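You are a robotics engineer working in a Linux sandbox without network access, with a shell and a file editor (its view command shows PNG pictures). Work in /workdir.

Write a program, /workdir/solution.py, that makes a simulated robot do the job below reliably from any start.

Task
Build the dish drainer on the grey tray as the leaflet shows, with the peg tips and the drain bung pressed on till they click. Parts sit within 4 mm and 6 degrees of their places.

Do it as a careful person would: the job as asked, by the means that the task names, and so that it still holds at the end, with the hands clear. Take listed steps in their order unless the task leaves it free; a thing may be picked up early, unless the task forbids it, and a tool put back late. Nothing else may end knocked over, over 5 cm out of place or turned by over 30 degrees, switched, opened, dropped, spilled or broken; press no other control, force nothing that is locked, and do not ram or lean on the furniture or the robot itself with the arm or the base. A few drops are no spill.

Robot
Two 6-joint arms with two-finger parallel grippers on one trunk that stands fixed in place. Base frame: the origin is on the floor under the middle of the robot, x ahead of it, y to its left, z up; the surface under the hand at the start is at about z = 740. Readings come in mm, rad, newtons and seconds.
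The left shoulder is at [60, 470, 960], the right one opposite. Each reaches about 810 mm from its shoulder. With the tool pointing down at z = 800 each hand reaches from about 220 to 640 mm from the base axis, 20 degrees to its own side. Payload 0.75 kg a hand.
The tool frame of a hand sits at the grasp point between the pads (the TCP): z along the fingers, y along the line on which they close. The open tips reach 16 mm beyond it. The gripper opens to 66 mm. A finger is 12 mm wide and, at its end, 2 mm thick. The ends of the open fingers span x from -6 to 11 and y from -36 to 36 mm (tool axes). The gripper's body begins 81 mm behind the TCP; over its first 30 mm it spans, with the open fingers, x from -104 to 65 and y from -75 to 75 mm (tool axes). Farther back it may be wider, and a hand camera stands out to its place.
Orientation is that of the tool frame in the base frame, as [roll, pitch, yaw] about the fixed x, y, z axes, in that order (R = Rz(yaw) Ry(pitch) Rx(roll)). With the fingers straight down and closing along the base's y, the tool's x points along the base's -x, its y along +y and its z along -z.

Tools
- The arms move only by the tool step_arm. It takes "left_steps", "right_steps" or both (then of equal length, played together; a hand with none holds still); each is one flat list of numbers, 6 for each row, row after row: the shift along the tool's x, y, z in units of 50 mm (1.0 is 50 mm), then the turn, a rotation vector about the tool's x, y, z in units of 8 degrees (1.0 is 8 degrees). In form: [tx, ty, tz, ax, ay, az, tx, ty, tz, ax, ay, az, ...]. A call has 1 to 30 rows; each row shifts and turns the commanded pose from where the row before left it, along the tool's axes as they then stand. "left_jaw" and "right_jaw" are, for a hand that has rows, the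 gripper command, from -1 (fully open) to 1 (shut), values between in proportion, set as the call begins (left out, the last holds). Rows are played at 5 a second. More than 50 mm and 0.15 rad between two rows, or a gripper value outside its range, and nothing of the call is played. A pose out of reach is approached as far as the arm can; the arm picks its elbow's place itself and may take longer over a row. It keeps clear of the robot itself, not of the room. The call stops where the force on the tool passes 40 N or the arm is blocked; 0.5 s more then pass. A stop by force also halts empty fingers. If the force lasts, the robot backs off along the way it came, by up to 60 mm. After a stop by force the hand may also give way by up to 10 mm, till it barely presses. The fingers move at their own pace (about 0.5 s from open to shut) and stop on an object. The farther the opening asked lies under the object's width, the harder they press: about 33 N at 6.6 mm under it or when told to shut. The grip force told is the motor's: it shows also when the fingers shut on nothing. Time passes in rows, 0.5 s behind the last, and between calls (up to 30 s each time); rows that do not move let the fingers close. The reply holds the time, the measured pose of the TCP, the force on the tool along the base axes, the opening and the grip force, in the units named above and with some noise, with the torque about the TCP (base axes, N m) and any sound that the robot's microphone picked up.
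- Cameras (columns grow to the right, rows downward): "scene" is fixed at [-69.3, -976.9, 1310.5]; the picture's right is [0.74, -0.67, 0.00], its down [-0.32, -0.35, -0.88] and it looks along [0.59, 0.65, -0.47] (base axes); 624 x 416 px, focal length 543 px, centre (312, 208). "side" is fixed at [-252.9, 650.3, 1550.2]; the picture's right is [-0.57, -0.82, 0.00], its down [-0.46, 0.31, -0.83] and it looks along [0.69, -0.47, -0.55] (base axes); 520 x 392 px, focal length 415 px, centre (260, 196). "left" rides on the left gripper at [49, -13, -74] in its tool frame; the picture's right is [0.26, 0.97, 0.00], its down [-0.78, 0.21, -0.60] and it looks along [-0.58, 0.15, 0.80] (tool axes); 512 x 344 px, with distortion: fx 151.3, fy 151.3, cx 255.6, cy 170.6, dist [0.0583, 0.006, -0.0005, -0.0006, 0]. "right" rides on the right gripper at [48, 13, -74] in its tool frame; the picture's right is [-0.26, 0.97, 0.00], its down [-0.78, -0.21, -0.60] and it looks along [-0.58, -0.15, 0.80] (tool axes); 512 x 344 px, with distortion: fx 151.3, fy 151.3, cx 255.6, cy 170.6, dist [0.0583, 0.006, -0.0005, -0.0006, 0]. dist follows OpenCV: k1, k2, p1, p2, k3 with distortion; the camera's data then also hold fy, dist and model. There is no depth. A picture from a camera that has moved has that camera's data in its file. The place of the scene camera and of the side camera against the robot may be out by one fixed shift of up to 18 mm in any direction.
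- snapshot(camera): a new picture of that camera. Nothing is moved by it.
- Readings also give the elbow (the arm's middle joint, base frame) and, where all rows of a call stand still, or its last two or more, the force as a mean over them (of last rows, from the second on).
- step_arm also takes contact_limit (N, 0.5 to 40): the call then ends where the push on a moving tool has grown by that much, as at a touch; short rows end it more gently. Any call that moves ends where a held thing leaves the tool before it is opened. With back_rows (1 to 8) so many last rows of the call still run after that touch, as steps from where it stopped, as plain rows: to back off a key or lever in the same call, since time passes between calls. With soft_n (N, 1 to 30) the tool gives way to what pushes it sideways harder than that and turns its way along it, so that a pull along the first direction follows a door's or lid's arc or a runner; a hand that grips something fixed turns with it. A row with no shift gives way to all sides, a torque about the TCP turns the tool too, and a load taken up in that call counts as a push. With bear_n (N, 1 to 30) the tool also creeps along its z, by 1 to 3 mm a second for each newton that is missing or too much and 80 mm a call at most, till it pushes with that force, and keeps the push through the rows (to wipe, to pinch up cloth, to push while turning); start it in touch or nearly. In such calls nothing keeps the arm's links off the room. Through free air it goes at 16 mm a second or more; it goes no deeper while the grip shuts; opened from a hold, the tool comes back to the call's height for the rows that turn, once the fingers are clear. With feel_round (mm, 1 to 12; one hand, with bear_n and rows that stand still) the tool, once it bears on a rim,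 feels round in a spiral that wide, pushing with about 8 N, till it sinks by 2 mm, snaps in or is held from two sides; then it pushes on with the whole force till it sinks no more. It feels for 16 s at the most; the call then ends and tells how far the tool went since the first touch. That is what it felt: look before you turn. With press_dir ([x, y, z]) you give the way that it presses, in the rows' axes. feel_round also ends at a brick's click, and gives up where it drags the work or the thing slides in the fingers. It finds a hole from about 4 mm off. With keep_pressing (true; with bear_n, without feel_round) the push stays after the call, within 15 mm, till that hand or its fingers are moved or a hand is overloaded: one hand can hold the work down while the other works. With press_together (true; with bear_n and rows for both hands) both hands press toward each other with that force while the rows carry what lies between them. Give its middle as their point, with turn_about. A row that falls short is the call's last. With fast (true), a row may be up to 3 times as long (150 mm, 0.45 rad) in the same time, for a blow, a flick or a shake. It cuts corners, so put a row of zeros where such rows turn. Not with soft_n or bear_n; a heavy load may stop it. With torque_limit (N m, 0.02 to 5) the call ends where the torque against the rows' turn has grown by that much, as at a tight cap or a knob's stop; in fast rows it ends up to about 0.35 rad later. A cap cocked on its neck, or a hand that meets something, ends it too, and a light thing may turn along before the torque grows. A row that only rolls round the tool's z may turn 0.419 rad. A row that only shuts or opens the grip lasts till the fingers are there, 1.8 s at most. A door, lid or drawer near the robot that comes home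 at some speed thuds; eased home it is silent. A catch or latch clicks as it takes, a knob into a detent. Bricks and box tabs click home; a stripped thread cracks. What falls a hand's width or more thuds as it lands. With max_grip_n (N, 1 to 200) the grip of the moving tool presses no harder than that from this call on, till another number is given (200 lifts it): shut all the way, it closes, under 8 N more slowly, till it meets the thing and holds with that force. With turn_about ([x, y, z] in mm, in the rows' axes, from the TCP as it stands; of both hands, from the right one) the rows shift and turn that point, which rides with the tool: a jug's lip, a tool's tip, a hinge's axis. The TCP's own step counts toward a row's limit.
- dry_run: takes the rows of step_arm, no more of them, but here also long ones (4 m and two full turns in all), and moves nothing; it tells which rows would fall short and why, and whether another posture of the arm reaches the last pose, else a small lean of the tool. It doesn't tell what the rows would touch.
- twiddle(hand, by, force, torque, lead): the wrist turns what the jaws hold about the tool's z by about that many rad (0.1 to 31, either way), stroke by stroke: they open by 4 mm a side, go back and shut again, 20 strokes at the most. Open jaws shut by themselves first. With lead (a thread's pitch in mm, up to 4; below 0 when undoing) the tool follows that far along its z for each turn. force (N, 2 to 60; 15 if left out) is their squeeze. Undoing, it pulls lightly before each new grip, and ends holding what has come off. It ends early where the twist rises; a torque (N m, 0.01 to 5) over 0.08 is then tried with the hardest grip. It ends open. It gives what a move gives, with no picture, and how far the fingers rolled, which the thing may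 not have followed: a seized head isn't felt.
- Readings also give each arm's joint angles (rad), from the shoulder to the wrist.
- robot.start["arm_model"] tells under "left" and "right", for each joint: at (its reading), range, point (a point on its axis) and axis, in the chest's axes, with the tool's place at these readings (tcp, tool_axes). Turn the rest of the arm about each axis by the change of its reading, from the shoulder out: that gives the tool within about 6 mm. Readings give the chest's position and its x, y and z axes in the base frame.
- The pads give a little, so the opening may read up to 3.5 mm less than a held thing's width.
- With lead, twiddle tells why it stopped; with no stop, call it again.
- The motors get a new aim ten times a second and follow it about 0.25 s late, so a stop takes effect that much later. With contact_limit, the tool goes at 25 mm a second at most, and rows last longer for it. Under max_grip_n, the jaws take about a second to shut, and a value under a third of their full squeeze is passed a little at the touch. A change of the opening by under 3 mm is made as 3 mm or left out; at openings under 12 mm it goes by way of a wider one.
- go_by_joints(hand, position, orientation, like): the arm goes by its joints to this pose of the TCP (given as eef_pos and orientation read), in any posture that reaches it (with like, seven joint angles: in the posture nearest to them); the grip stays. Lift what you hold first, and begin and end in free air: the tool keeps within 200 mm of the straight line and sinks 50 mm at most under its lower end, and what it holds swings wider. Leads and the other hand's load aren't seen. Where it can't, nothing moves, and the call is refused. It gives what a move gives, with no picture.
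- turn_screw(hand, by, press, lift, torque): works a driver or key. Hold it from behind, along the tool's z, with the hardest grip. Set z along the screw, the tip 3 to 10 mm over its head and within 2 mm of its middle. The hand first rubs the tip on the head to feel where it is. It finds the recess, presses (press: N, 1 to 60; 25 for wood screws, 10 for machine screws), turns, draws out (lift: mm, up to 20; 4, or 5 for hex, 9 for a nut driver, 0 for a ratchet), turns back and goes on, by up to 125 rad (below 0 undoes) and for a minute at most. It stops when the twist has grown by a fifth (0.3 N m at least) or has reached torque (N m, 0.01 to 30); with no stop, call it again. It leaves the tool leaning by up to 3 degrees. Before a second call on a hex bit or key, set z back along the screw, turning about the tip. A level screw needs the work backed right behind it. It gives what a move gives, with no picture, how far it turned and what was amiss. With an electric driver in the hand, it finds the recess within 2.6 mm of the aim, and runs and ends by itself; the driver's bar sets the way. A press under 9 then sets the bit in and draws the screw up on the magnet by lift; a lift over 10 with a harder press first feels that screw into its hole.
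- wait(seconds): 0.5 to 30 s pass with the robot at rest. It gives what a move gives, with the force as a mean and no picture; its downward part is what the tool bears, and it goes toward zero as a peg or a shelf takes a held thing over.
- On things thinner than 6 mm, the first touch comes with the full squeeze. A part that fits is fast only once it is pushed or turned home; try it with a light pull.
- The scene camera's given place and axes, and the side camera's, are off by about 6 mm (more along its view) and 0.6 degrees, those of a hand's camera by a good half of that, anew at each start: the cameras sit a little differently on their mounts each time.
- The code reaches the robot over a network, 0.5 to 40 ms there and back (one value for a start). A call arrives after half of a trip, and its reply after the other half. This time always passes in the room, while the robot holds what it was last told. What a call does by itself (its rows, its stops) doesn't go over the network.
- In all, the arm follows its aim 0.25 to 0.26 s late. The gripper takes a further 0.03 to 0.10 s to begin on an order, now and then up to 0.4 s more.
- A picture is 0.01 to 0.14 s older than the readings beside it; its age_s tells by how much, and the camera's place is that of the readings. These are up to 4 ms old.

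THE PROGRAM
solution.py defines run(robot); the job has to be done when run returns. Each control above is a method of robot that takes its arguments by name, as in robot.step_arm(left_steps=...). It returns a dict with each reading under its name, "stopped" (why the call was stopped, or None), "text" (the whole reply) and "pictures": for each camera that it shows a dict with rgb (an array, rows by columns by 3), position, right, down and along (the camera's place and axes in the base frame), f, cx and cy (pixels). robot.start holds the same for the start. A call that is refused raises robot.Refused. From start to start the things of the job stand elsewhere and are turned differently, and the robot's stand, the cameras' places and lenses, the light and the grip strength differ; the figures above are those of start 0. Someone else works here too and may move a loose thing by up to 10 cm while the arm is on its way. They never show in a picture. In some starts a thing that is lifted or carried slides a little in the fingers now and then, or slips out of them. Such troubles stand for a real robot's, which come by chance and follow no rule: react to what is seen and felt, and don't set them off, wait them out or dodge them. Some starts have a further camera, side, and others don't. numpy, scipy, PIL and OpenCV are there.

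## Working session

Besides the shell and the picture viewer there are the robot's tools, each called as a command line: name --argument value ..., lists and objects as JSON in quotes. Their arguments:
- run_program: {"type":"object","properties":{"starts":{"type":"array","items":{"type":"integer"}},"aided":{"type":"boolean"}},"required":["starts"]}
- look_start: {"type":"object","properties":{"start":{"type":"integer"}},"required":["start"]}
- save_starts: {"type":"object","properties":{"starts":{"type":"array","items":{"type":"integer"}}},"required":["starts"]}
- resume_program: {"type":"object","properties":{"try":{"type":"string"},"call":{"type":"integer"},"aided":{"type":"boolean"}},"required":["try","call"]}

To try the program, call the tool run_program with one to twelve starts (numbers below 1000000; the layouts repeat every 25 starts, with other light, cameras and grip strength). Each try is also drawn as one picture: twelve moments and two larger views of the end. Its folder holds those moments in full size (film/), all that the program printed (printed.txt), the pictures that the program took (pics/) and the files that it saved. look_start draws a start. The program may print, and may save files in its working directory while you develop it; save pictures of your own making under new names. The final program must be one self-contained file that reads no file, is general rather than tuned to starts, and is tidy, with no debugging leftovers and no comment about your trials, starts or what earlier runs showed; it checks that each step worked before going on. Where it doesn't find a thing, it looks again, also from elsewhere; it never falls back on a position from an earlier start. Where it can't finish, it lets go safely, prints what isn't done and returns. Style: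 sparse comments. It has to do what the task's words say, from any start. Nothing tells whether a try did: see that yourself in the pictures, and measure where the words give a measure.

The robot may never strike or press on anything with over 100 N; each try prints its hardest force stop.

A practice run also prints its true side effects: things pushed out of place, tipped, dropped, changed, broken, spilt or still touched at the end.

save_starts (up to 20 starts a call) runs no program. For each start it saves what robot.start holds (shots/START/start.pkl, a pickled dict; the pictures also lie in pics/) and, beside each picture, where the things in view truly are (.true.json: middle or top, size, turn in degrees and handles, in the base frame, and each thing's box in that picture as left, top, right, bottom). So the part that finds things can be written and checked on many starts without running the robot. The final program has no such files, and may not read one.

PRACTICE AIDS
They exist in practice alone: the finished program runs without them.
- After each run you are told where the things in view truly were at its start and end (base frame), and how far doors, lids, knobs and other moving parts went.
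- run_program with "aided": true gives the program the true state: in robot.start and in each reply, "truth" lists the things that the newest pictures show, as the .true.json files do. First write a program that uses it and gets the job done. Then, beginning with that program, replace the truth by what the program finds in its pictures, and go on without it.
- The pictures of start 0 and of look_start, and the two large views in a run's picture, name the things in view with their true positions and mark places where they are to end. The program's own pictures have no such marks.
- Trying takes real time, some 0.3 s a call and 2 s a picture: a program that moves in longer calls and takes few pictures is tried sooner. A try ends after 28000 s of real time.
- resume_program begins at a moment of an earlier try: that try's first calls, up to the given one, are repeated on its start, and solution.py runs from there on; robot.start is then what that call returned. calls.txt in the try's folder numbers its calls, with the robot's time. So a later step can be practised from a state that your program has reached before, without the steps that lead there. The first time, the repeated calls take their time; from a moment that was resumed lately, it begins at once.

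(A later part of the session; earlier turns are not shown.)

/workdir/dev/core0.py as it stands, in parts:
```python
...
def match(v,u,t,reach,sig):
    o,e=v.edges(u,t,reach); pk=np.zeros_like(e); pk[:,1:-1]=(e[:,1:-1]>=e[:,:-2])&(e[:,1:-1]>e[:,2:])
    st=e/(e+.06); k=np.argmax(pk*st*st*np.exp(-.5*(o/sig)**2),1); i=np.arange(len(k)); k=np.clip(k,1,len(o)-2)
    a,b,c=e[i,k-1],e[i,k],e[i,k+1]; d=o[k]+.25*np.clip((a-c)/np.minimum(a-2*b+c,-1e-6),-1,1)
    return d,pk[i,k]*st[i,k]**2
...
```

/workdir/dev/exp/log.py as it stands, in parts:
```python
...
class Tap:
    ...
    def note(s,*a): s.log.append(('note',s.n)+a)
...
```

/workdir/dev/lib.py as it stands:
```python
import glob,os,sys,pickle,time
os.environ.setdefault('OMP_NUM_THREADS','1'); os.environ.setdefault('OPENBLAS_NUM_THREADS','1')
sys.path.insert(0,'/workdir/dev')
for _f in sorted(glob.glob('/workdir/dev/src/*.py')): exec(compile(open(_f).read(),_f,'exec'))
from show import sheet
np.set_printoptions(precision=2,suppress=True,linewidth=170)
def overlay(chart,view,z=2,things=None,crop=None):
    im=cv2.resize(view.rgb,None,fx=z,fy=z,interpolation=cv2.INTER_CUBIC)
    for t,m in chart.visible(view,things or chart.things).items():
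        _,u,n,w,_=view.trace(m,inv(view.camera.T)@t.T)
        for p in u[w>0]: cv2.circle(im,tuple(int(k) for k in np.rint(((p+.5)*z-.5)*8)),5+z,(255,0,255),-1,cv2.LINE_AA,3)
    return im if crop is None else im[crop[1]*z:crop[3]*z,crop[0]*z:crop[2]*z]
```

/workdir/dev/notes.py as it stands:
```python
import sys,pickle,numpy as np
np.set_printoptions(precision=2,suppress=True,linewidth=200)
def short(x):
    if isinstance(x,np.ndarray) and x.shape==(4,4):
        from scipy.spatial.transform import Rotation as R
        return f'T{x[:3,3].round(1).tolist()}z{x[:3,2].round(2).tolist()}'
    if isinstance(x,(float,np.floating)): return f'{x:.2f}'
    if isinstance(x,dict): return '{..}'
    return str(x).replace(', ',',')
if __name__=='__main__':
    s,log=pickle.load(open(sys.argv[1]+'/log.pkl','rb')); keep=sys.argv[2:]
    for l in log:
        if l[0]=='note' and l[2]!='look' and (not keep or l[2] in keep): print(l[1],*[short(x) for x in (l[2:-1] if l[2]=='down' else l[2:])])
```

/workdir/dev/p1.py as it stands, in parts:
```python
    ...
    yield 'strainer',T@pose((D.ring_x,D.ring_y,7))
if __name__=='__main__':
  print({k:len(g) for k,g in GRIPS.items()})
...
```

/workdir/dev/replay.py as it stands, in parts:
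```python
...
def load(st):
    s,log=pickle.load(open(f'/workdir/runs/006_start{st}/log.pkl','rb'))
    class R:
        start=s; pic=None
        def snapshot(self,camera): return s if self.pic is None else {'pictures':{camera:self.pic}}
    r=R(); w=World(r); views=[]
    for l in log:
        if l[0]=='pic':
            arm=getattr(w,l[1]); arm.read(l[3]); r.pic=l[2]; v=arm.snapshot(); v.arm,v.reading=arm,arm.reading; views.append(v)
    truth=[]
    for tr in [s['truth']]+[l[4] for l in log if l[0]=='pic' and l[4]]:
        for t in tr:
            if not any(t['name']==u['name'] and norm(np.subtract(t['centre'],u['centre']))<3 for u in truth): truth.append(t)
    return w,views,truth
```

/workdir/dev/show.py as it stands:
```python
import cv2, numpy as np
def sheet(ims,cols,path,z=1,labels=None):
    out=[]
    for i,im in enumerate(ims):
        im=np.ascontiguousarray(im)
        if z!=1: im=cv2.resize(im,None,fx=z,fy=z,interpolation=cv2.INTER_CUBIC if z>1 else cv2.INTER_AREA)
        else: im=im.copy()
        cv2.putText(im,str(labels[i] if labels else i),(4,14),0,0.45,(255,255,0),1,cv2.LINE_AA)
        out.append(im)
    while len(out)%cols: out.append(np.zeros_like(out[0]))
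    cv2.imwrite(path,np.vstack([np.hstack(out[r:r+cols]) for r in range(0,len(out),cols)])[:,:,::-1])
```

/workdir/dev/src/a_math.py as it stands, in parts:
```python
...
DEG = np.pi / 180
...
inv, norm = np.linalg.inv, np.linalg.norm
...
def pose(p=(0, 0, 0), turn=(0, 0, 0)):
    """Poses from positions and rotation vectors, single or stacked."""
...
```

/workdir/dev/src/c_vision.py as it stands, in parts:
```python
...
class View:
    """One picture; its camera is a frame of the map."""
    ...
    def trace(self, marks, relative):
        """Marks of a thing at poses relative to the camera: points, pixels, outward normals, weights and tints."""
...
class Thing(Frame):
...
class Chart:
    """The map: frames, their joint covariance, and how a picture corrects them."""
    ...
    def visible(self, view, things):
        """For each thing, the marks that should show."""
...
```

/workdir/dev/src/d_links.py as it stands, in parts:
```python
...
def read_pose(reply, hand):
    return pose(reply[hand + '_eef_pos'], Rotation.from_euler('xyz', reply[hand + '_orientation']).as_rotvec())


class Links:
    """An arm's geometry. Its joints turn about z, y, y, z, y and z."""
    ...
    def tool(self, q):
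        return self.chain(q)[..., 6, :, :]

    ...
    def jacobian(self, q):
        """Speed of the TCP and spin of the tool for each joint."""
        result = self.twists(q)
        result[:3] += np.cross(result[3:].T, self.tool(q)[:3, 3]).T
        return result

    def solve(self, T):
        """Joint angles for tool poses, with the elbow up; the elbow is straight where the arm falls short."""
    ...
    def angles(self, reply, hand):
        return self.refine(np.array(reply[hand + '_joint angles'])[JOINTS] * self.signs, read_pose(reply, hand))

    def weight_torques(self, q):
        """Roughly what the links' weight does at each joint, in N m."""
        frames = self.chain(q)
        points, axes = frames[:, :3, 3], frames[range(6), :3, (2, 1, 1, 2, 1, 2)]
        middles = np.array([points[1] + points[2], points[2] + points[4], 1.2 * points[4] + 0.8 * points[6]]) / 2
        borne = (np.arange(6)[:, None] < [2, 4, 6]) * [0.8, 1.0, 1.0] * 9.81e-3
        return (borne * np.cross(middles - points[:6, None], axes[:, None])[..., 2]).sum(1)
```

run_program --starts '[0,5,15]' --aided true

```text
start 0: the program ran to its end; ended at 502 s after 284 calls; force stops 0; side effects: none; picture: runs/007_start0/film.png
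truly, at the start (base frame, mm): drainer tray middle [470.0, -260.0, 761.0], turned -90.0 degrees; hoop rail middle [470.0, -465.0, 761.0], turned 0.0 degrees; hoop rail middle [470.0, -521.0, 761.0], turned 0.0 degrees; peg rail middle [470.0, -579.0, 762.0], turned 0.0 degrees; plate hoop middle [556.0, 135.0, 800.0], turned -90.0 degrees; plate hoop middle [556.0, 101.0, 800.0], turned -90.0 degrees; plate hoop middle [556.0, 67.0, 800.0], turned -90.0 degrees; plate hoop middle [556.0, 33.0, 800.0], turned -90.0 degrees; plate hoop middle [556.0, -1.0, 800.0], turned -90.0 degrees; plate hoop middle [556.0, -35.0, 800.0], turned -90.0 degrees; glass peg middle [430.0, 115.0, 813.0], turned -90.0 degrees; glass peg middle [430.0, 50.0, 813.0], turned -90.0 degrees; glass peg middle [430.0, -15.0, 813.0], turned -90.0 degrees; cutlery cup middle [625.0, -664.0, 786.0], turned 60.0 degrees; lift out strainer middle [482.0, -671.0, 795.0], turned 29.0 degrees; peg tip middle [384.0, -56.0, 759.0], turned -99.0 degrees
truly, at the end (base frame, mm): drainer tray middle [483.0, -251.0, 761.0], turned -91.0 degrees; hoop rail middle [503.0, -215.0, 766.0], turned 89.0 degrees; hoop rail middle [407.0, -213.0, 766.0], turned 89.0 degrees; peg rail middle [616.0, -244.0, 770.0], turned -72.0 degrees; plate hoop middle [454.0, -231.0, 801.0], turned 89.0 degrees; plate hoop middle [556.0, 103.0, 800.0], turned -89.0 degrees; plate hoop middle [557.0, 69.0, 800.0], turned -89.0 degrees; plate hoop middle [421.0, -183.0, 771.0], turned -55.0 degrees; plate hoop middle [424.0, -171.0, 769.0], turned -71.0 degrees; plate hoop middle [456.0, -127.0, 801.0], turned -91.0 degrees; glass peg middle [430.0, 115.0, 813.0], turned -89.0 degrees; glass peg middle [557.0, -258.0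, 814.0], turned -92.0 degrees; glass peg middle [604.0, -165.0, 810.0], turned -84.0 degrees; cutlery cup middle [625.0, -664.0, 786.0], turned 60.0 degrees; lift out strainer middle [482.0, -671.0, 795.0], turned 29.0 degrees; peg tip middle [384.0, -56.0, 759.0], turned -99.0 degrees
hoop r [0.1, -0.2, 1.3] hoop r [-0.2, 6.7, 0.3] peg ra [-0.3, 0.0, -0.8] hoop [2.9, 5.6, -1.7] hoop [-3.6, -4.2, 30.1] hoop [-4.7, 32.5, 23.0] hoop [3.1, 0.4, -2.4] peg [27.9, 17.2, 13.7] peg [2.1, 2.3, -4.1]

start 5: the program ran to its end; ended at 298 s after 184 calls; force stops 0; side effects: none; picture: runs/007_start5/film.png
truly, at the start (base frame, mm): drainer tray middle [470.0, -260.0, 761.0], turned -90.0 degrees; hoop rail middle [470.0, -465.0, 761.0], turned 0.0 degrees; hoop rail middle [470.0, -521.0, 761.0], turned 0.0 degrees; peg rail middle [470.0, -579.0, 762.0], turned 0.0 degrees; plate hoop middle [556.0, 135.0, 800.0], turned -90.0 degrees; plate hoop middle [556.0, 101.0, 800.0], turned -90.0 degrees; plate hoop middle [556.0, 67.0, 800.0], turned -90.0 degrees; plate hoop middle [556.0, 33.0, 800.0], turned -90.0 degrees; plate hoop middle [556.0, -1.0, 800.0], turned -90.0 degrees; plate hoop middle [556.0, -35.0, 800.0], turned -90.0 degrees; glass peg middle [430.0, 115.0, 813.0], turned -90.0 degrees; glass peg middle [430.0, 50.0, 813.0], turned -90.0 degrees; glass peg middle [430.0, -15.0, 813.0], turned -90.0 degrees; cutlery cup middle [451.0, -661.0, 786.0], turned -110.0 degrees; lift out strainer middle [341.0, -671.0, 795.0], turned -12.0 degrees; peg tip middle [340.0, 89.0, 759.0], turned 27.0 degrees
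truly, at the end (base frame, mm): drainer tray middle [481.0, -265.0, 761.0], turned -92.0 degrees; hoop rail middle [502.0, -230.0, 766.0], turned 88.0 degrees; hoop rail middle [406.0, -226.0, 766.0], turned 88.0 degrees; peg rail middle [561.0, -268.0, 767.0], turned 88.0 degrees; plate hoop middle [556.0, 135.0, 800.0], turned -90.0 degrees; plate hoop middle [556.0, 101.0, 800.0], turned -90.0 degrees; plate hoop middle [556.0, 67.0, 800.0], turned -90.0 degrees; plate hoop middle [448.0, -209.0, 814.0], turned -96.0 degrees; plate hoop middle [456.0, -177.0, 801.0], turned -93.0 degrees; plate hoop middle [456.0, -143.0, 801.0], turned -93.0 degrees; glass peg middle [430.0, 115.0, 813.0], turned -90.0 degrees; glass peg middle [430.0, 50.0, 813.0], turned -90.0 degrees; glass peg middle [430.0, -15.0, 813.0], turned -90.0 degrees; cutlery cup middle [451.0, -661.0, 786.0], turned -110.0 degrees; lift out strainer middle [341.0, -671.0, 795.0], turned -12.0 degrees; peg tip middle [340.0, 89.0, 759.0], turned 27.0 degrees
hoop r [0.4, -2.2, 1.5] hoop r [1.2, -0.2, 1.6] peg ra [0.8, -1.2, -0.6] hoop [3.0, 2.1, -3.3] hoop [1.9, 5.6, -3.1] hoop [1.7, 10.8, 5.4] ERR Setback('moved')

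start 15: the program ran to its end; ended at 441 s after 255 calls; force stops 0; side effects: drainer peg1 is still touched; picture: runs/007_start15/film.png
truly, at the start (base frame, mm): drainer tray middle [454.0, -310.0, 761.0], turned -90.0 degrees; hoop rail middle [454.0, -515.0, 761.0], turned 0.0 degrees; hoop rail middle [454.0, -571.0, 761.0], turned 0.0 degrees; peg rail middle [454.0, -629.0, 762.0], turned 0.0 degrees; plate hoop middle [539.0, 85.0, 800.0], turned -90.0 degrees; plate hoop middle [539.0, 51.0, 800.0], turned -90.0 degrees; plate hoop middle [539.0, 17.0, 800.0], turned -90.0 degrees; plate hoop middle [539.0, -17.0, 800.0], turned -90.0 degrees; plate hoop middle [539.0, -51.0, 800.0], turned -90.0 degrees; plate hoop middle [539.0, -85.0, 800.0], turned -90.0 degrees; glass peg middle [413.0, 65.0, 813.0], turned -90.0 degrees; glass peg middle [413.0, 0.0, 813.0], turned -90.0 degrees; glass peg middle [413.0, -65.0, 813.0], turned -90.0 degrees; cutlery cup middle [588.0, -702.0, 786.0], turned -3.0 degrees; lift out strainer middle [454.0, -705.0, 795.0], turned -90.0 degrees; peg tip middle [350.0, -36.0, 759.0], turned 137.0 degrees
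truly, at the end (base frame, mm): drainer tray middle [462.0, -314.0, 761.0], turned -91.0 degrees; hoop rail middle [482.0, -278.0, 766.0], turned -90.0 degrees; hoop rail middle [386.0, -277.0, 766.0], turned -90.0 degrees; peg rail middle [542.0, -315.0, 767.0], turned 90.0 degrees; plate hoop middle [435.0, -295.0, 801.0], turned 90.0 degrees; plate hoop middle [540.0, 52.0, 800.0], turned -90.0 degrees; plate hoop middle [541.0, 18.0, 800.0], turned -90.0 degrees; plate hoop middle [431.0, -241.0, 816.0], turned 85.0 degrees; plate hoop middle [434.0, -224.0, 801.0], turned -90.0 degrees; plate hoop middle [435.0, -192.0, 801.0], turned -90.0 degrees; glass peg middle [414.0, 65.0, 813.0], turned -90.0 degrees; glass peg middle [419.0, -1.0, 813.0], turned -88.0 degrees; glass peg middle [629.0, -207.0, 754.0], turned -60.0 degrees; cutlery cup middle [588.0, -702.0, 786.0], turned -3.0 degrees; lift out strainer middle [454.0, -705.0, 795.0], turned -90.0 degrees; peg tip middle [351.0, -36.0, 759.0], turned 137.0 degrees
hoop r [4.2, 0.5, 1.7] hoop r [4.5, 0.9, 1.9] peg ra [4.1, 0.7, -0.4] hoop [5.2, 4.0, -2.2] hoop [4.9, 4.5, -1.9] hoop [4.7, 6.9, 6.6] hoop [5.0, 0.5, -2.5] peg [24.5, 1.0, 27.4] ERR Refused('row 1 steps farther than a row can; nothing moved')
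```

```bash
cd /workdir && python dev/notes.py runs/007_start0 | cut -c1-420 | head -75
```

```text
35 surveyed {..}
35 plan hoop rail right 0.33 T[-0.0, 0.0, 20.0]z[0.0, 0.0, -1.0] None
41 grasp hoop rail [-1.5,-0.7,-1.7,-2.7,1.4,-1.1] 21.10 [-1.0,1.1,-1.8,-0.8,0.9,-1.6]
43 lifted hoop rail 21.10 0.72 T[-1.0, 1.3, 18.2]z[-0.0, -0.01, -1.0]
45 hover [1.8,0.8,30.8,-4.1,-1.3,-3.1] 0.80
47 near [-1.6,-0.4,19.5,-4.0,5.2,-0.7] [0.9,0.5,19.1,-3.8,0.3,-1.3] [1.7,1.2,2.0]
48 near [-2.0,-1.3,20.0,-4.3,7.4,0.4] [-2.0,-1.3,20.0,-4.3,7.4,0.4] [6.7,4.0,-3.9]
49 near [0.9,0.2,22.0,0.0,-1.9,1.2] [0.9,0.2,22.0,0.0,-1.9,1.2] [-4.8,-0.8,-1.1]
50 near [-1.8,-1.0,20.9,-4.1,7.3,-0.7] [-1.8,-1.0,20.9,-4.1,7.3,-0.7] [5.8,3.0,-3.3]
51 down 13 [-4.1,-1.9,11.8,-7.3,9.8,-0.5] [-0.8,-0.2,1.6] None
52 down 7 [-4.7,-2.2,4.7,-8.9,13.3,1.2] [-0.2,0.5,1.6] None
53 down 0 [-4.2,-2.1,0.7,-7.9,11.6,1.7] [-4.8,-2.0,7.5] None
54 down -5 [-3.2,-1.4,0.8,-6.8,8.3,1.8] [-6.4,-3.7,12.1] None
55 down -10 [-2.3,-1.1,0.7,-5.1,4.4,3.8] [-9.3,-4.8,17.7] None
56 seated [0.0,-0.1,0.5,-2.8,1.0,2.7] 0.72
60 released hoop rail [0.1,-0.2,1.3,-4.9,13.2,-0.3] 0.83
60 plan hoop rail right 0.28 T[-0.0, 0.0, 20.0]z[0.0, 0.0, -1.0] None
66 grasp hoop rail [-0.8,0.1,-0.7,-0.9,2.5,2.8] 21.00 [-1.0,0.7,-0.7,19.0,-4.8,2.5]
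68 lifted hoop rail 21.00 0.72 T[-1.0, 0.9, 19.3]z[0.0, 0.01, -1.0]
70 hover [1.1,-0.5,28.4,-2.0,3.3,1.0] 0.74
72 near [-0.6,-1.4,18.7,-2.7,-0.4,3.6] [1.4,-0.8,18.3,-2.8,11.0,2.1] [1.1,1.5,1.8]
73 near [-1.4,-2.7,20.4,-2.2,1.3,3.5] [-1.4,-2.7,20.4,-2.2,1.3,3.5] [6.0,4.5,-2.9]
74 near [-1.2,-0.7,20.2,-4.0,4.6,3.2] [-1.2,-0.7,20.2,-4.0,4.6,3.2] [-6.0,-4.1,0.8]
75 near [-0.6,-0.7,21.0,-5.0,4.0,-4.1] [-0.6,-0.7,21.0,-5.0,4.0,-4.1] [-1.1,-0.7,-5.1]
76 down 13 [0.6,-0.9,18.4,-4.0,1.3,0.3] [-2.0,-0.9,16.4] None
77 down 7 [1.9,0.2,18.4,0.9,-5.0,0.6] [-4.9,-3.0,22.3] None
78 down 0 [5.0,2.2,17.8,13.2,-20.5,-5.8] [-4.6,-4.8,30.1] None
79 down -5 [5.9,3.3,14.4,16.5,-26.3,-5.2] [-6.1,-5.1,30.4] None
80 down -10 [6.3,4.0,12.3,18.6,-25.8,-5.1] [-8.6,-4.8,31.8] None
81 seated [8.4,4.4,11.7,18.7,-28.4,-5.8] 0.19
82 feel [-2.9,4.3,-4.9,6.6,-9.8,4.0] stopped in row 3 (right hand): it sank and bears again,or is held from two sides; the commanded pose is now the measured one time: 147.7
left_eef_pos: [295.8,470.4,1059.3]
left_orientation: [-3.141,-0.003,-3.14]
left_ft_force: [0.5,-0.9,0.6]
left_mean force: [0.51,-0.05,0.0]
left_wrist_torque: [-0.02,-0.01,0.01]
left_width: 66.0
left_finger_force: 0.0
left_joint angles: [-0.002,-0.405,0.0,1.976,0.0,1.574,-0.002]
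left_elbow: [-3.0,470.1,1259.0]
right_eef_pos: [395.1,-223.4,772.1]
right_orientation: [3.107,0.028,-1.691]
right_ft_force: [-1.6,-0.8,3.1]
right_mean force: [-0.35,-1.81,10.28]
right_wrist_torque: [0.14,-0.02,0.01]
right_width: 21.1
right_finger_force: 32.6
right_joint angles: [0.614,0.546,0.0,1.817,0.061,0.787,-0.88]
right_elbow: [229.0,-351.0,1185.0]
right joints allow a turn about the tool's z of: [3.84,-2.094]
the right tool went since the first touch: [-8.2,0.7,-16.8]
chest position: [-0.1,-0.1,960.0]
chest axes: [[1.0,0.0,0.0001],[0.0,1.0,0.0],[-0.0001,0.0,1.0]]
stopped in row 3 (right hand): it sank and bears again,or is held from two sides; the commanded pose is now the measured one
83 felt [-0.2,4.9,-5.1,7.3,-12.8,2.8] 0
87 released hoop rail [-0.2,6.7,0.3,7.0,5.4,-0.9] 0.76
88 plan peg rail right 0.57 T[-0.0, 0.0, 21.0]z[0.0, 0.0, -1.0] None
94 grasp peg rail [-0.0,0.4,-0.8,-1.2,3.2,-0.4] 25.50 [-0.5,0.5,-0.9,29.2,-7.3,-2.8]
96 lifted peg rail 25.50 0.55 T[-0.1, 0.7, 19.3]z[0.0, 0.03, -1.0]
98 hover [-1.7,2.0,28.1,-1.0,-10.9,0.3] 0.83
100 near [-2.2,0.4,18.6,0.2,5.1,-0.2] [-2.9,2.9,18.4,2.2,-2.6,0.9] [-9.2,-3.3,0.5]
101 near [-0.2,1.1,23.0,1.7,-0.7,-0.9] [-0.2,1.1,23.0,1.7,-0.7,-0.9] [-5.5,-2.8,-2.3]
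102 near [-0.5,0.4,19.2,-0.4,-2.2,1.6] [-0.5,0.4,19.2,-0.4,-2.2,1.6] [2.3,1.8,0.8]
103 near [-1.7,-0.6,19.9,-0.9,6.8,1.4] [-1.7,-0.6,19.9,-0.9,6.8,1.4] [-0.4,0.4,-4.9]
104 down 13 [-1.8,-0.6,13.8,3.3,3.0,4.8] [1.4,0.1,4.8] None
105 down 7 [-1.7,-1.3,9.9,4.2,5.1,5.3] [-3.6,-2.4,7.7] None
106 down 0 [-0.5,-1.2,0.7,5.7,0.1,-0.5] [4.3,1.0,4.1] None
107 down -5 [-0.4,-1.2,0.6,5.7,-1.6,-0.4] [0.8,-0.4,11.6] None
108 down -10 [-0.1,-1.1,0.5,5.8,-1.7,-0.3] [-9.3,-4.2,15.2] None
109 seated [-1.0,1.0,0.2,8.2,0.8,-1.2] 0.50
113 released peg rail [-0.3,0.0,-0.8,-5.3,1.4,-8.4] 0.86
113 plan hoop right 2.67 T[-19.8, -2.3, 94.4]z[0.26, 0.33, -0.91] None
119 grasp hoop [-0.2,-1.2,-1.5,-2.4,-1.6,0.7] 4.50 [-0.1,0.0,0.6,2.3,-10.3,10.2]
121 lifted hoop 4.50 0.53 T[4.2, -30.4, 92.1]z[-0.24, 0.34, -0.91]
123 hover [-0.1,1.7,29.0,2.5,7.8,1.3] 0.63
```

View /workdir/runs/007_start15/film.png

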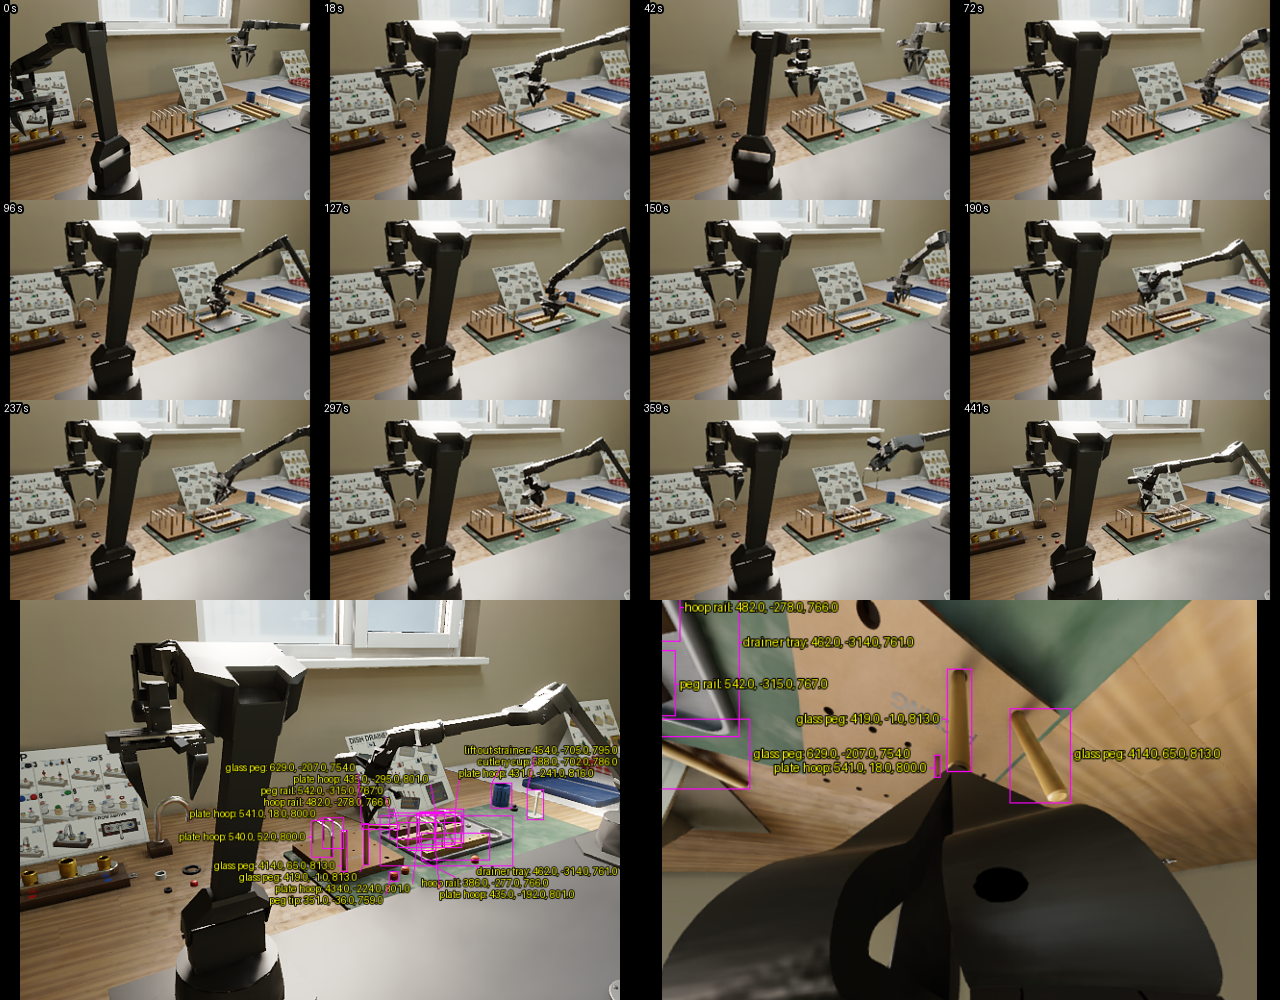

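```bash
cd /workdir && cat > dev/notes.py <<'E'
import sys,pickle,numpy as np,re
np.set_printoptions(precision=2,suppress=True,linewidth=200)
def short(x):
    if isinstance(x,np.ndarray) and x.shape==(4,4):
        return f'T{x[:3,3].round(1).tolist()}z{x[:3,2].round(2).tolist()}'.replace(', ',',')
    if isinstance(x,(float,np.floating)): return f'{x:.2f}'
    if isinstance(x,dict): return '{..}'
    if isinstance(x,str) and 'left_eef_pos' in x:
        return ' | '.join(l for l in x.split('\n') if not re.match(r'(left_|right_|chest|time|right joints|left joints|stopped)',l))
    return str(x).replace(', ',',')
if __name__=='__main__':
    s,log=pickle.load(open(sys.argv[1]+'/log.pkl','rb')); a=int(sys.argv[2]) if len(sys.argv)>2 else 0; b=int(sys.argv[3]) if len(sys.argv)>3 else 9999; keep=sys.argv[4:]
    for l in log:
        if l[0]=='note' and l[2]!='look' and a<=l[1]<=b and (not keep or l[2] in keep): print(l[1],*[short(x) for x in (l[2:-1] if l[2]=='down' else l[2:])])
E
python dev/notes.py runs/007_start15 105 260 | cut -c1-220 | grep -v "down 7\|down -5"
```

```text
105 seated [3.0,-0.2,0.4,2.0,-9.9,-6.4] 0.68
109 released peg rail [4.1,0.7,-0.4,6.4,-13.0,-0.4] 0.89
109 plan hoop right 1.01 T[-3.5,0.0,94.1]z[0.5,0.0,-0.87] None
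115 grasp hoop [1.1,0.5,-1.7,-4.0,1.3,-2.9] 4.40 [0.5,-1.7,-2.1,11.4,-2.4,-9.6]
117 lifted hoop 4.40 0.65 T[44.5,-1.6,81.2]z[-0.5,0.01,-0.87]
119 hover [1.9,0.2,30.1,-1.5,-1.6,1.0] 0.66
121 near [2.1,0.6,20.5,0.4,-3.7,-1.3] [2.2,0.3,20.1,-0.0,-1.5,-0.8] [1.3,1.2,5.7]
122 near [-0.7,-1.3,20.0,-6.9,5.4,-3.5] [-0.7,-1.3,20.0,-6.9,5.4,-3.5] [4.3,3.8,-3.8]
123 near [-0.3,-0.3,20.4,-4.3,5.5,1.1] [-0.3,-0.3,20.4,-4.3,5.5,1.1] [2.8,3.7,-2.5]
124 down 13 [2.7,3.9,19.7,8.6,-7.4,5.3] [-3.8,-0.7,12.2] None
126 down 0 [1.2,0.4,-1.9,-1.2,6.2,2.6] [1.6,1.7,2.5] None
128 down -10 [4.2,3.8,-2.4,6.5,-7.3,7.1] [-4.3,-0.6,13.7] None
129 seated [4.4,3.4,-2.8,5.4,-7.1,7.4] 0.35
133 released hoop [5.2,4.0,-2.2,6.3,-9.8,8.2] 0
133 plan hoop right 1.87 T[-1.8,-2.3,94.4]z[0.26,0.33,-0.91] None
139 grasp hoop [2.7,-0.9,-1.1,0.6,-3.1,0.6] 4.40 [3.3,1.9,-0.9,-27.1,3.8,-1.6]
141 lifted hoop 4.40 0.67 T[25.3,-29.2,85.2]z[-0.25,0.33,-0.91]
143 hover [3.0,-1.2,30.4,-0.5,1.6,7.5] 0.63
145 near [0.7,-0.1,20.4,1.3,6.5,-2.2] [0.8,-0.2,20.4,0.7,6.0,-1.8] [1.7,0.8,3.4]
146 near [1.2,-1.8,20.6,-2.3,0.3,-2.1] [1.2,-1.8,20.6,-2.3,0.3,-2.1] [6.4,3.7,-2.6]
147 near [0.9,-1.5,20.7,-1.1,1.2,-3.7] [0.9,-1.5,20.7,-1.1,1.2,-3.7] [2.6,1.8,-2.6]
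148 near [-0.4,-1.7,21.3,-3.9,7.4,-2.7] [-0.4,-1.7,21.3,-3.9,7.4,-2.7] [1.3,-0.4,-3.7]
149 down 13 [3.6,0.6,17.3,8.7,-2.2,-1.5] [-0.5,0.6,9.3] None
151 down 0 [6.2,9.0,15.9,27.4,-19.5,-1.6] [-6.4,1.8,19.3] None
153 down -10 [7.3,10.0,7.4,26.7,-27.6,7.7] [-5.1,2.3,20.8] None
154 seated [6.9,9.7,7.9,26.3,-27.5,8.6] 0.30
158 released hoop [4.9,4.5,-1.9,13.9,-10.5,4.4] 0
158 plan hoop right 2.83 T[-1.8,-2.3,94.4]z[0.26,0.33,-0.91] None
164 grasp hoop [1.8,-0.3,0.1,-1.6,7.1,-0.8] 4.40 [1.2,0.7,-0.5,-11.7,-6.5,-3.0]
166 lifted hoop 4.40 0.56 T[22.9,-31.2,85.8]z[-0.24,0.35,-0.9]
169 hover [2.6,-3.4,32.1,-0.0,3.4,-3.2] 0
171 near [1.6,-0.8,22.4,-1.5,1.1,-3.4] [2.4,-3.6,22.7,-2.6,1.5,-3.5] [2.3,0.5,2.3]
172 near [1.1,-0.5,21.6,-0.1,3.6,-5.2] [1.1,-0.5,21.6,-0.1,3.6,-5.2] [8.7,5.4,-1.2]
173 near [1.6,-1.6,21.0,-3.3,0.9,-1.3] [1.6,-1.6,21.0,-3.3,0.9,-1.3] [7.3,3.6,-1.1]
174 near [0.3,0.1,22.2,-0.2,1.5,-1.3] [0.3,0.1,22.2,-0.2,1.5,-1.3] [5.7,4.4,-1.9]
175 down 13 [0.2,1.6,18.8,3.8,3.3,-1.3] [1.0,3.8,18.4] None
177 down 0 [2.6,5.4,7.7,10.3,-6.1,-0.7] [0.7,3.6,15.9] None
179 down -10 [3.9,7.8,4.3,19.5,-14.5,1.8] [2.1,6.4,22.6] None
180 seated [4.5,5.2,4.7,19.6,-13.7,2.0] 0.18
184 released hoop [4.7,6.9,6.6,20.4,-11.5,2.5] 0
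184 plan hoop left 6.90 T[-21.5,2.1,93.7]z[0.5,-0.3,-0.81] T[-22.9,1.7,92.7]z[0.71,-0.24,-0.66]
192 grasp hoop [0.1,-1.3,0.1,-6.6,-5.7,-1.0] 4.40 [-1.6,2.2,-1.0,-20.9,-13.8,19.7]
194 lifted hoop 4.40 0.70 T[23.6,31.5,87.2]z[-0.45,-0.36,-0.82]
200 handover 0.51 0 [2.6,-2.9,-2.7,2.1,8.6,-2.2] 
204 taken 4.40 0 T[41.7,30.1,76.2]z[-0.66,-0.34,-0.66]
208 hover [2.6,-0.5,28.1,-2.4,-17.0,8.6] 0.59
210 near [1.5,2.4,19.8,-2.2,0.5,1.4] [2.5,1.7,18.3,-2.5,-1.2,2.6] [-3.5,-2.8,1.5]
211 near [0.5,-0.3,20.1,-1.6,3.6,-4.0] [0.5,-0.3,20.1,-1.6,3.6,-4.0] [4.2,4.5,-4.3]
212 down 13 [0.6,0.6,11.3,-4.0,3.8,-3.6] [-3.3,-0.9,9.1] None
214 down 0 [0.8,0.4,-1.3,-0.5,6.9,-6.1] [1.1,1.5,4.3] None
216 down -10 [5.2,2.7,-1.4,3.3,-12.8,2.6] [-4.7,-0.5,15.8] None
217 seated [5.4,2.2,-2.5,2.1,-12.3,2.1] 0.24
221 released hoop [5.0,0.5,-2.5,3.3,-15.3,0.5] 0.63
221 plan peg right 0.13 T[-1.8,0.0,108.8]z[0.26,0.0,-0.97] None
227 grasp peg [-0.2,0.4,-0.3,-3.0,2.9,1.8] 10.60 [-4.2,-0.8,0.3,188.8,-43.9,759.0]
229 lifted peg 10.60 0.67 T[21.8,-1.3,106.3]z[-0.22,0.01,-0.98]
231 hover [-4.4,-3.2,33.4,-16.3,38.8,-1.9] 0.64
233 near [0.8,-2.2,20.2,-2.5,2.3,-1.4] [0.0,-2.6,20.2,-3.0,2.8,-0.8] [9.4,3.9,-0.5]
234 near [0.8,-0.3,23.9,2.6,6.1,-2.2] [0.8,-0.3,23.9,2.6,6.1,-2.2] [-0.6,0.4,-3.2]
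235 near [2.0,0.3,22.4,4.1,-1.6,-4.5] [2.0,0.3,22.4,4.1,-1.6,-4.5] [7.9,3.2,-1.7]
236 near [-0.1,-1.0,22.6,-1.4,3.6,0.9] [-0.1,-1.0,22.6,-1.4,3.6,0.9] [4.4,1.1,-2.2]
237 down 15 [3.6,1.7,20.1,5.8,-6.1,-0.4] [-1.4,-0.9,9.3] None
238 down 9 [7.1,3.2,20.1,14.0,-18.3,0.0] [1.2,0.6,11.8] None
239 down 0 [12.8,6.3,19.3,23.5,-38.5,-1.8] [4.0,2.0,16.9] None
241 down -10 [16.8,8.1,16.4,30.7,-50.8,-1.5] [4.5,2.4,19.6] None
242 seated [15.9,7.8,16.2,30.8,-50.0,-1.3] 0.34
243 feel [15.1,5.0,10.2,21.8,-12.7,-2.8] None the right tool went since the first touch: [2.7, -2.4, -5.5]
244 felt [14.5,4.2,10.3,21.1,-13.8,-3.7] 0
248 released peg [24.5,1.0,27.4,21.6,-17.2,-4.5] 0
248 plan peg right 0.41 T[-1.8,0.0,108.8]z[0.26,0.0,-0.97] None
254 grasp peg [11.3,-4.5,24.3,13.4,-5.9,-3.2] 0.00 [2.3,8.1,22.7,133.9,-19.7,787.6]
255 error Traceback (most recent call last):
  File "solution.py",line 1406,in run
    fetch(w,t,p); arm=p.arm
    ~~~~~^^^^^^^
  File "solution.py",line 1358,in fetch
    w.glide(arm,raised(arm.T,32),8); t.loosen([.5,.2,.5,.01,.02,.01]); w.look(arm,t)
    ~~~~~~~^^^^^^^^^^^^^^^^^^^^^^^^
  File "solution.py",line 1261,in glide
    return arm.follow(arm.line(arm.T,T,step),**options)
           ~~~~~~~~~~^^^^^^^^^^^^^^^^^^^^^^^^^^^^^^^^^^^^^
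  File "solution.py",line 899,in follow
    return self.play(np.array(aims + aims[-1:] * rest),opening,**options)
           ~~~~~~~~~^^^^^^^^^^^^^^^^^^^^^^^^^^^^^^^^^^^^^^^^^^^^^^^^^^^^^^^
  File "solution.py",line 886,in play
    reply = self.world.call('step_arm',**{self.hand + '_steps': rows.ravel().tolist()},**options)
  File "solution.py",line 978,in call
    reply = getattr(self.robot,tool)(**arguments)
  File "solution.py",line 1305,in f
    r=getattr(s.r,name)(**k); c=dict(r)
           ~~~~~~~~~~~~^^
Refused: row 1 steps farther than a row can; nothing moved
```

```bash
cd /workdir && cat > dev/ov.py <<'E'
import sys; sys.path.insert(0,'/workdir/dev')
from lib import *
def looks(run):
    s,log=pickle.load(open(run+'/log.pkl','rb')); pic=None; out={}
    for l in log:
        if l[0]=='call' and l[4].get('pictures'): pic=list(l[4]['pictures'].values())[0]
        if l[0]=='note' and l[2]=='look': out[l[1]]=(pic,l[3],l[4],l[5])
    return s,log,out
def decode(pic): return {**pic,'rgb':cv2.imdecode(pic['rgb'],1)}
def draw(pic,hand,st,z=2,crop=(80,0,440,220),dots=True):
    c=Chart(); v=View(decode(pic),SimpleNamespace(T=st['arms'][hand]['camera']))
    for k,T,m,sh in st['things']:
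        t=Thing(c,k,None,T,[1]*6); t.margin=1.5 if 'finger' in k else -.3
    im=cv2.resize(v.rgb,None,fx=z,fy=z,interpolation=cv2.INTER_CUBIC)
    if dots:
      for t,m in c.visible(v,c.things).items():
        _,u,n,w,_=v.trace(m,inv(v.camera.T)@t.T)
        for p in u[w>0]: cv2.circle(im,tuple(int(k) for k in np.rint(((p+.5)*z-.5)*8)),4+z,(255,0,255),-1,cv2.LINE_AA,3)
    return im[crop[1]*z:crop[3]*z,crop[0]*z:crop[2]*z]
if __name__=='__main__':
    s,log,L=looks(sys.argv[1]); ns=[max(k for k in L if k<=int(a.rstrip('r'))) for a in sys.argv[2:]]
    sheet([draw(*L[n][:3],dots=not a.endswith('r')) for n,a in zip(ns,sys.argv[2:])],2 if len(ns)<7 else 3,'dev/v/a.png',labels=ns)
E
python dev/ov.py runs/007_start15 45 115 121 133 200 231
```

```text
(no output)
```

View /workdir/dev/v/a.png

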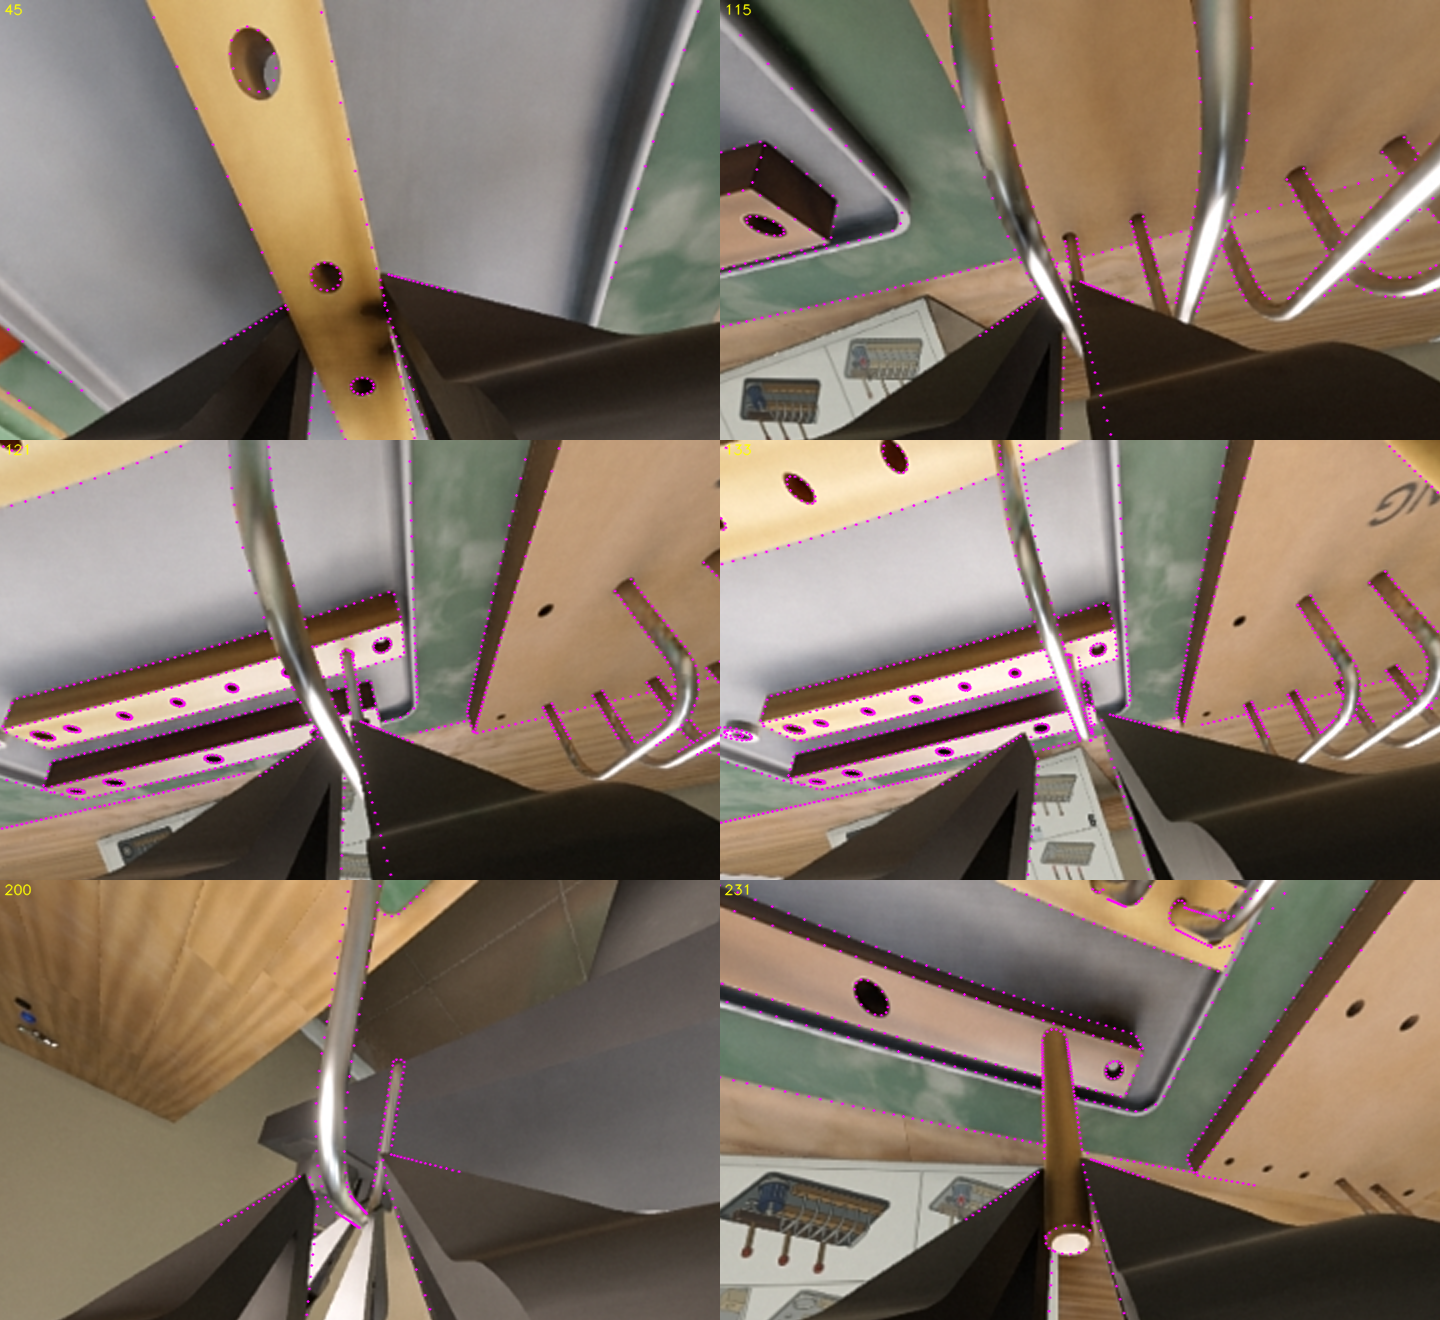

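```bash
cd /workdir && cat > dev/k6.py <<'E'
from ov import *
def track(run):
    s,log=pickle.load(open(run+'/log.pkl','rb')); L={h:Links(s,h) for h in ('left','right')}; cmd={}; out=[]
    for i,l in enumerate(log):
        if l[0]!='call': continue
        k,r=l[3],l[4]
        if l[2]=='go_by_joints': cmd[k['hand']]=pose(k['position'],Rotation.from_euler('xyz',k['orientation']).as_rotvec())
        if l[2]=='step_arm':
            for h in L:
                if h+'_steps' in k:
                    rows=np.reshape(k[h+'_steps'],(-1,6)); path=[cmd[h]]
                    for x in rows: path.append(path[-1]@pose(x[:3]*50,x[3:]*8*DEG))
                    cmd[h]=path[-1]
                    if r['stopped'] or 'bear_n' in k: cmd[h]=read_pose(r,h)
                    nxt=log[i+1] if i+1<len(log) else None
                    out.append(SimpleNamespace(n=l[1],h=h,L=L[h],aim=L[h].solve(cmd[h]),path=L[h].solve(np.array(path)),q=L[h].angles(r,h),F=np.array(r.get(h+'_mean force',r[h+'_ft_force'])),M=np.array(r[h+'_wrist_torque']),k=k,r=r,note=nxt[2:] if nxt and nxt[0]=='note' else ('',)))
    return out
if __name__=='__main__':
  X=[];Y=[]
  for st in (0,5,15):
    t=track(f'runs/007_start{st}')
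    for a,b in zip(t,t[1:]):
        if b.note[0]=='down' and b.note[1]==-10 and a.note[0]=='down':
            J=b.L.jacobian(b.q)*np.array([1e-3]*3+[1]*3)[:,None]
            tau=-J.T@np.r_[b.F-a.F,b.M-a.M]; d=((b.aim-b.q)-(a.aim-a.q))*1e3
            print(st,b.n,(b.F-a.F),tau,d, (b.q-a.q)*1e3)
  for st in (0,5,15):
    t=[a for a in track(f'runs/007_start{st}') if a.h=='right' and a.n<400 and not a.r['stopped']]
    for mode in (0,1):
        rows=[]
        for a in t:
            J=a.L.jacobian(a.q)*np.array([1e-3]*3+[1]*3)[:,None]
            if mode: J[:3]+=np.cross(J[3:].T,-a.L.tool(a.q)[:3,2]*.2).T
            rows.append(np.c_[-J.T@np.r_[a.F,a.M],a.L.weight_torques(a.q),(a.aim-a.q)*1e3])
        rows=np.array(rows); o=[]
        for j in range(6):
            A=np.c_[rows[:,j,:2],np.ones(len(rows))]; c=np.linalg.lstsq(A,rows[:,j,2],rcond=None)[0]; o.append(f'{c[0]:.1f},{c[1]:.1f}({np.std(A@c-rows[:,j,2]):.1f})')
        print(st,mode,*o)
E
cd dev && cd .. && PYTHONPATH=dev python dev/k6.py
```

```text
Traceback (most recent call last):
  File "/workdir/dev/k6.py", line 1, in <module>
    from ov import *
  File "/workdir/dev/ov.py", line 2, in <module>
    from lib import *
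  File "/workdir/dev/lib.py", line 4, in <module>
    for _f in sorted(glob.glob('/workdir/dev/src/*.py')): exec(compile(open(_f).read(),_f,'exec'))
                                                          ~~~~^^^^^^^^^^^^^^^^^^^^^^^^^^^^^^^^^^^^
  File "/workdir/dev/src/a_math.py", line 12, in <module>
    import cv2
ModuleNotFoundError: No module named 'cv2'
```

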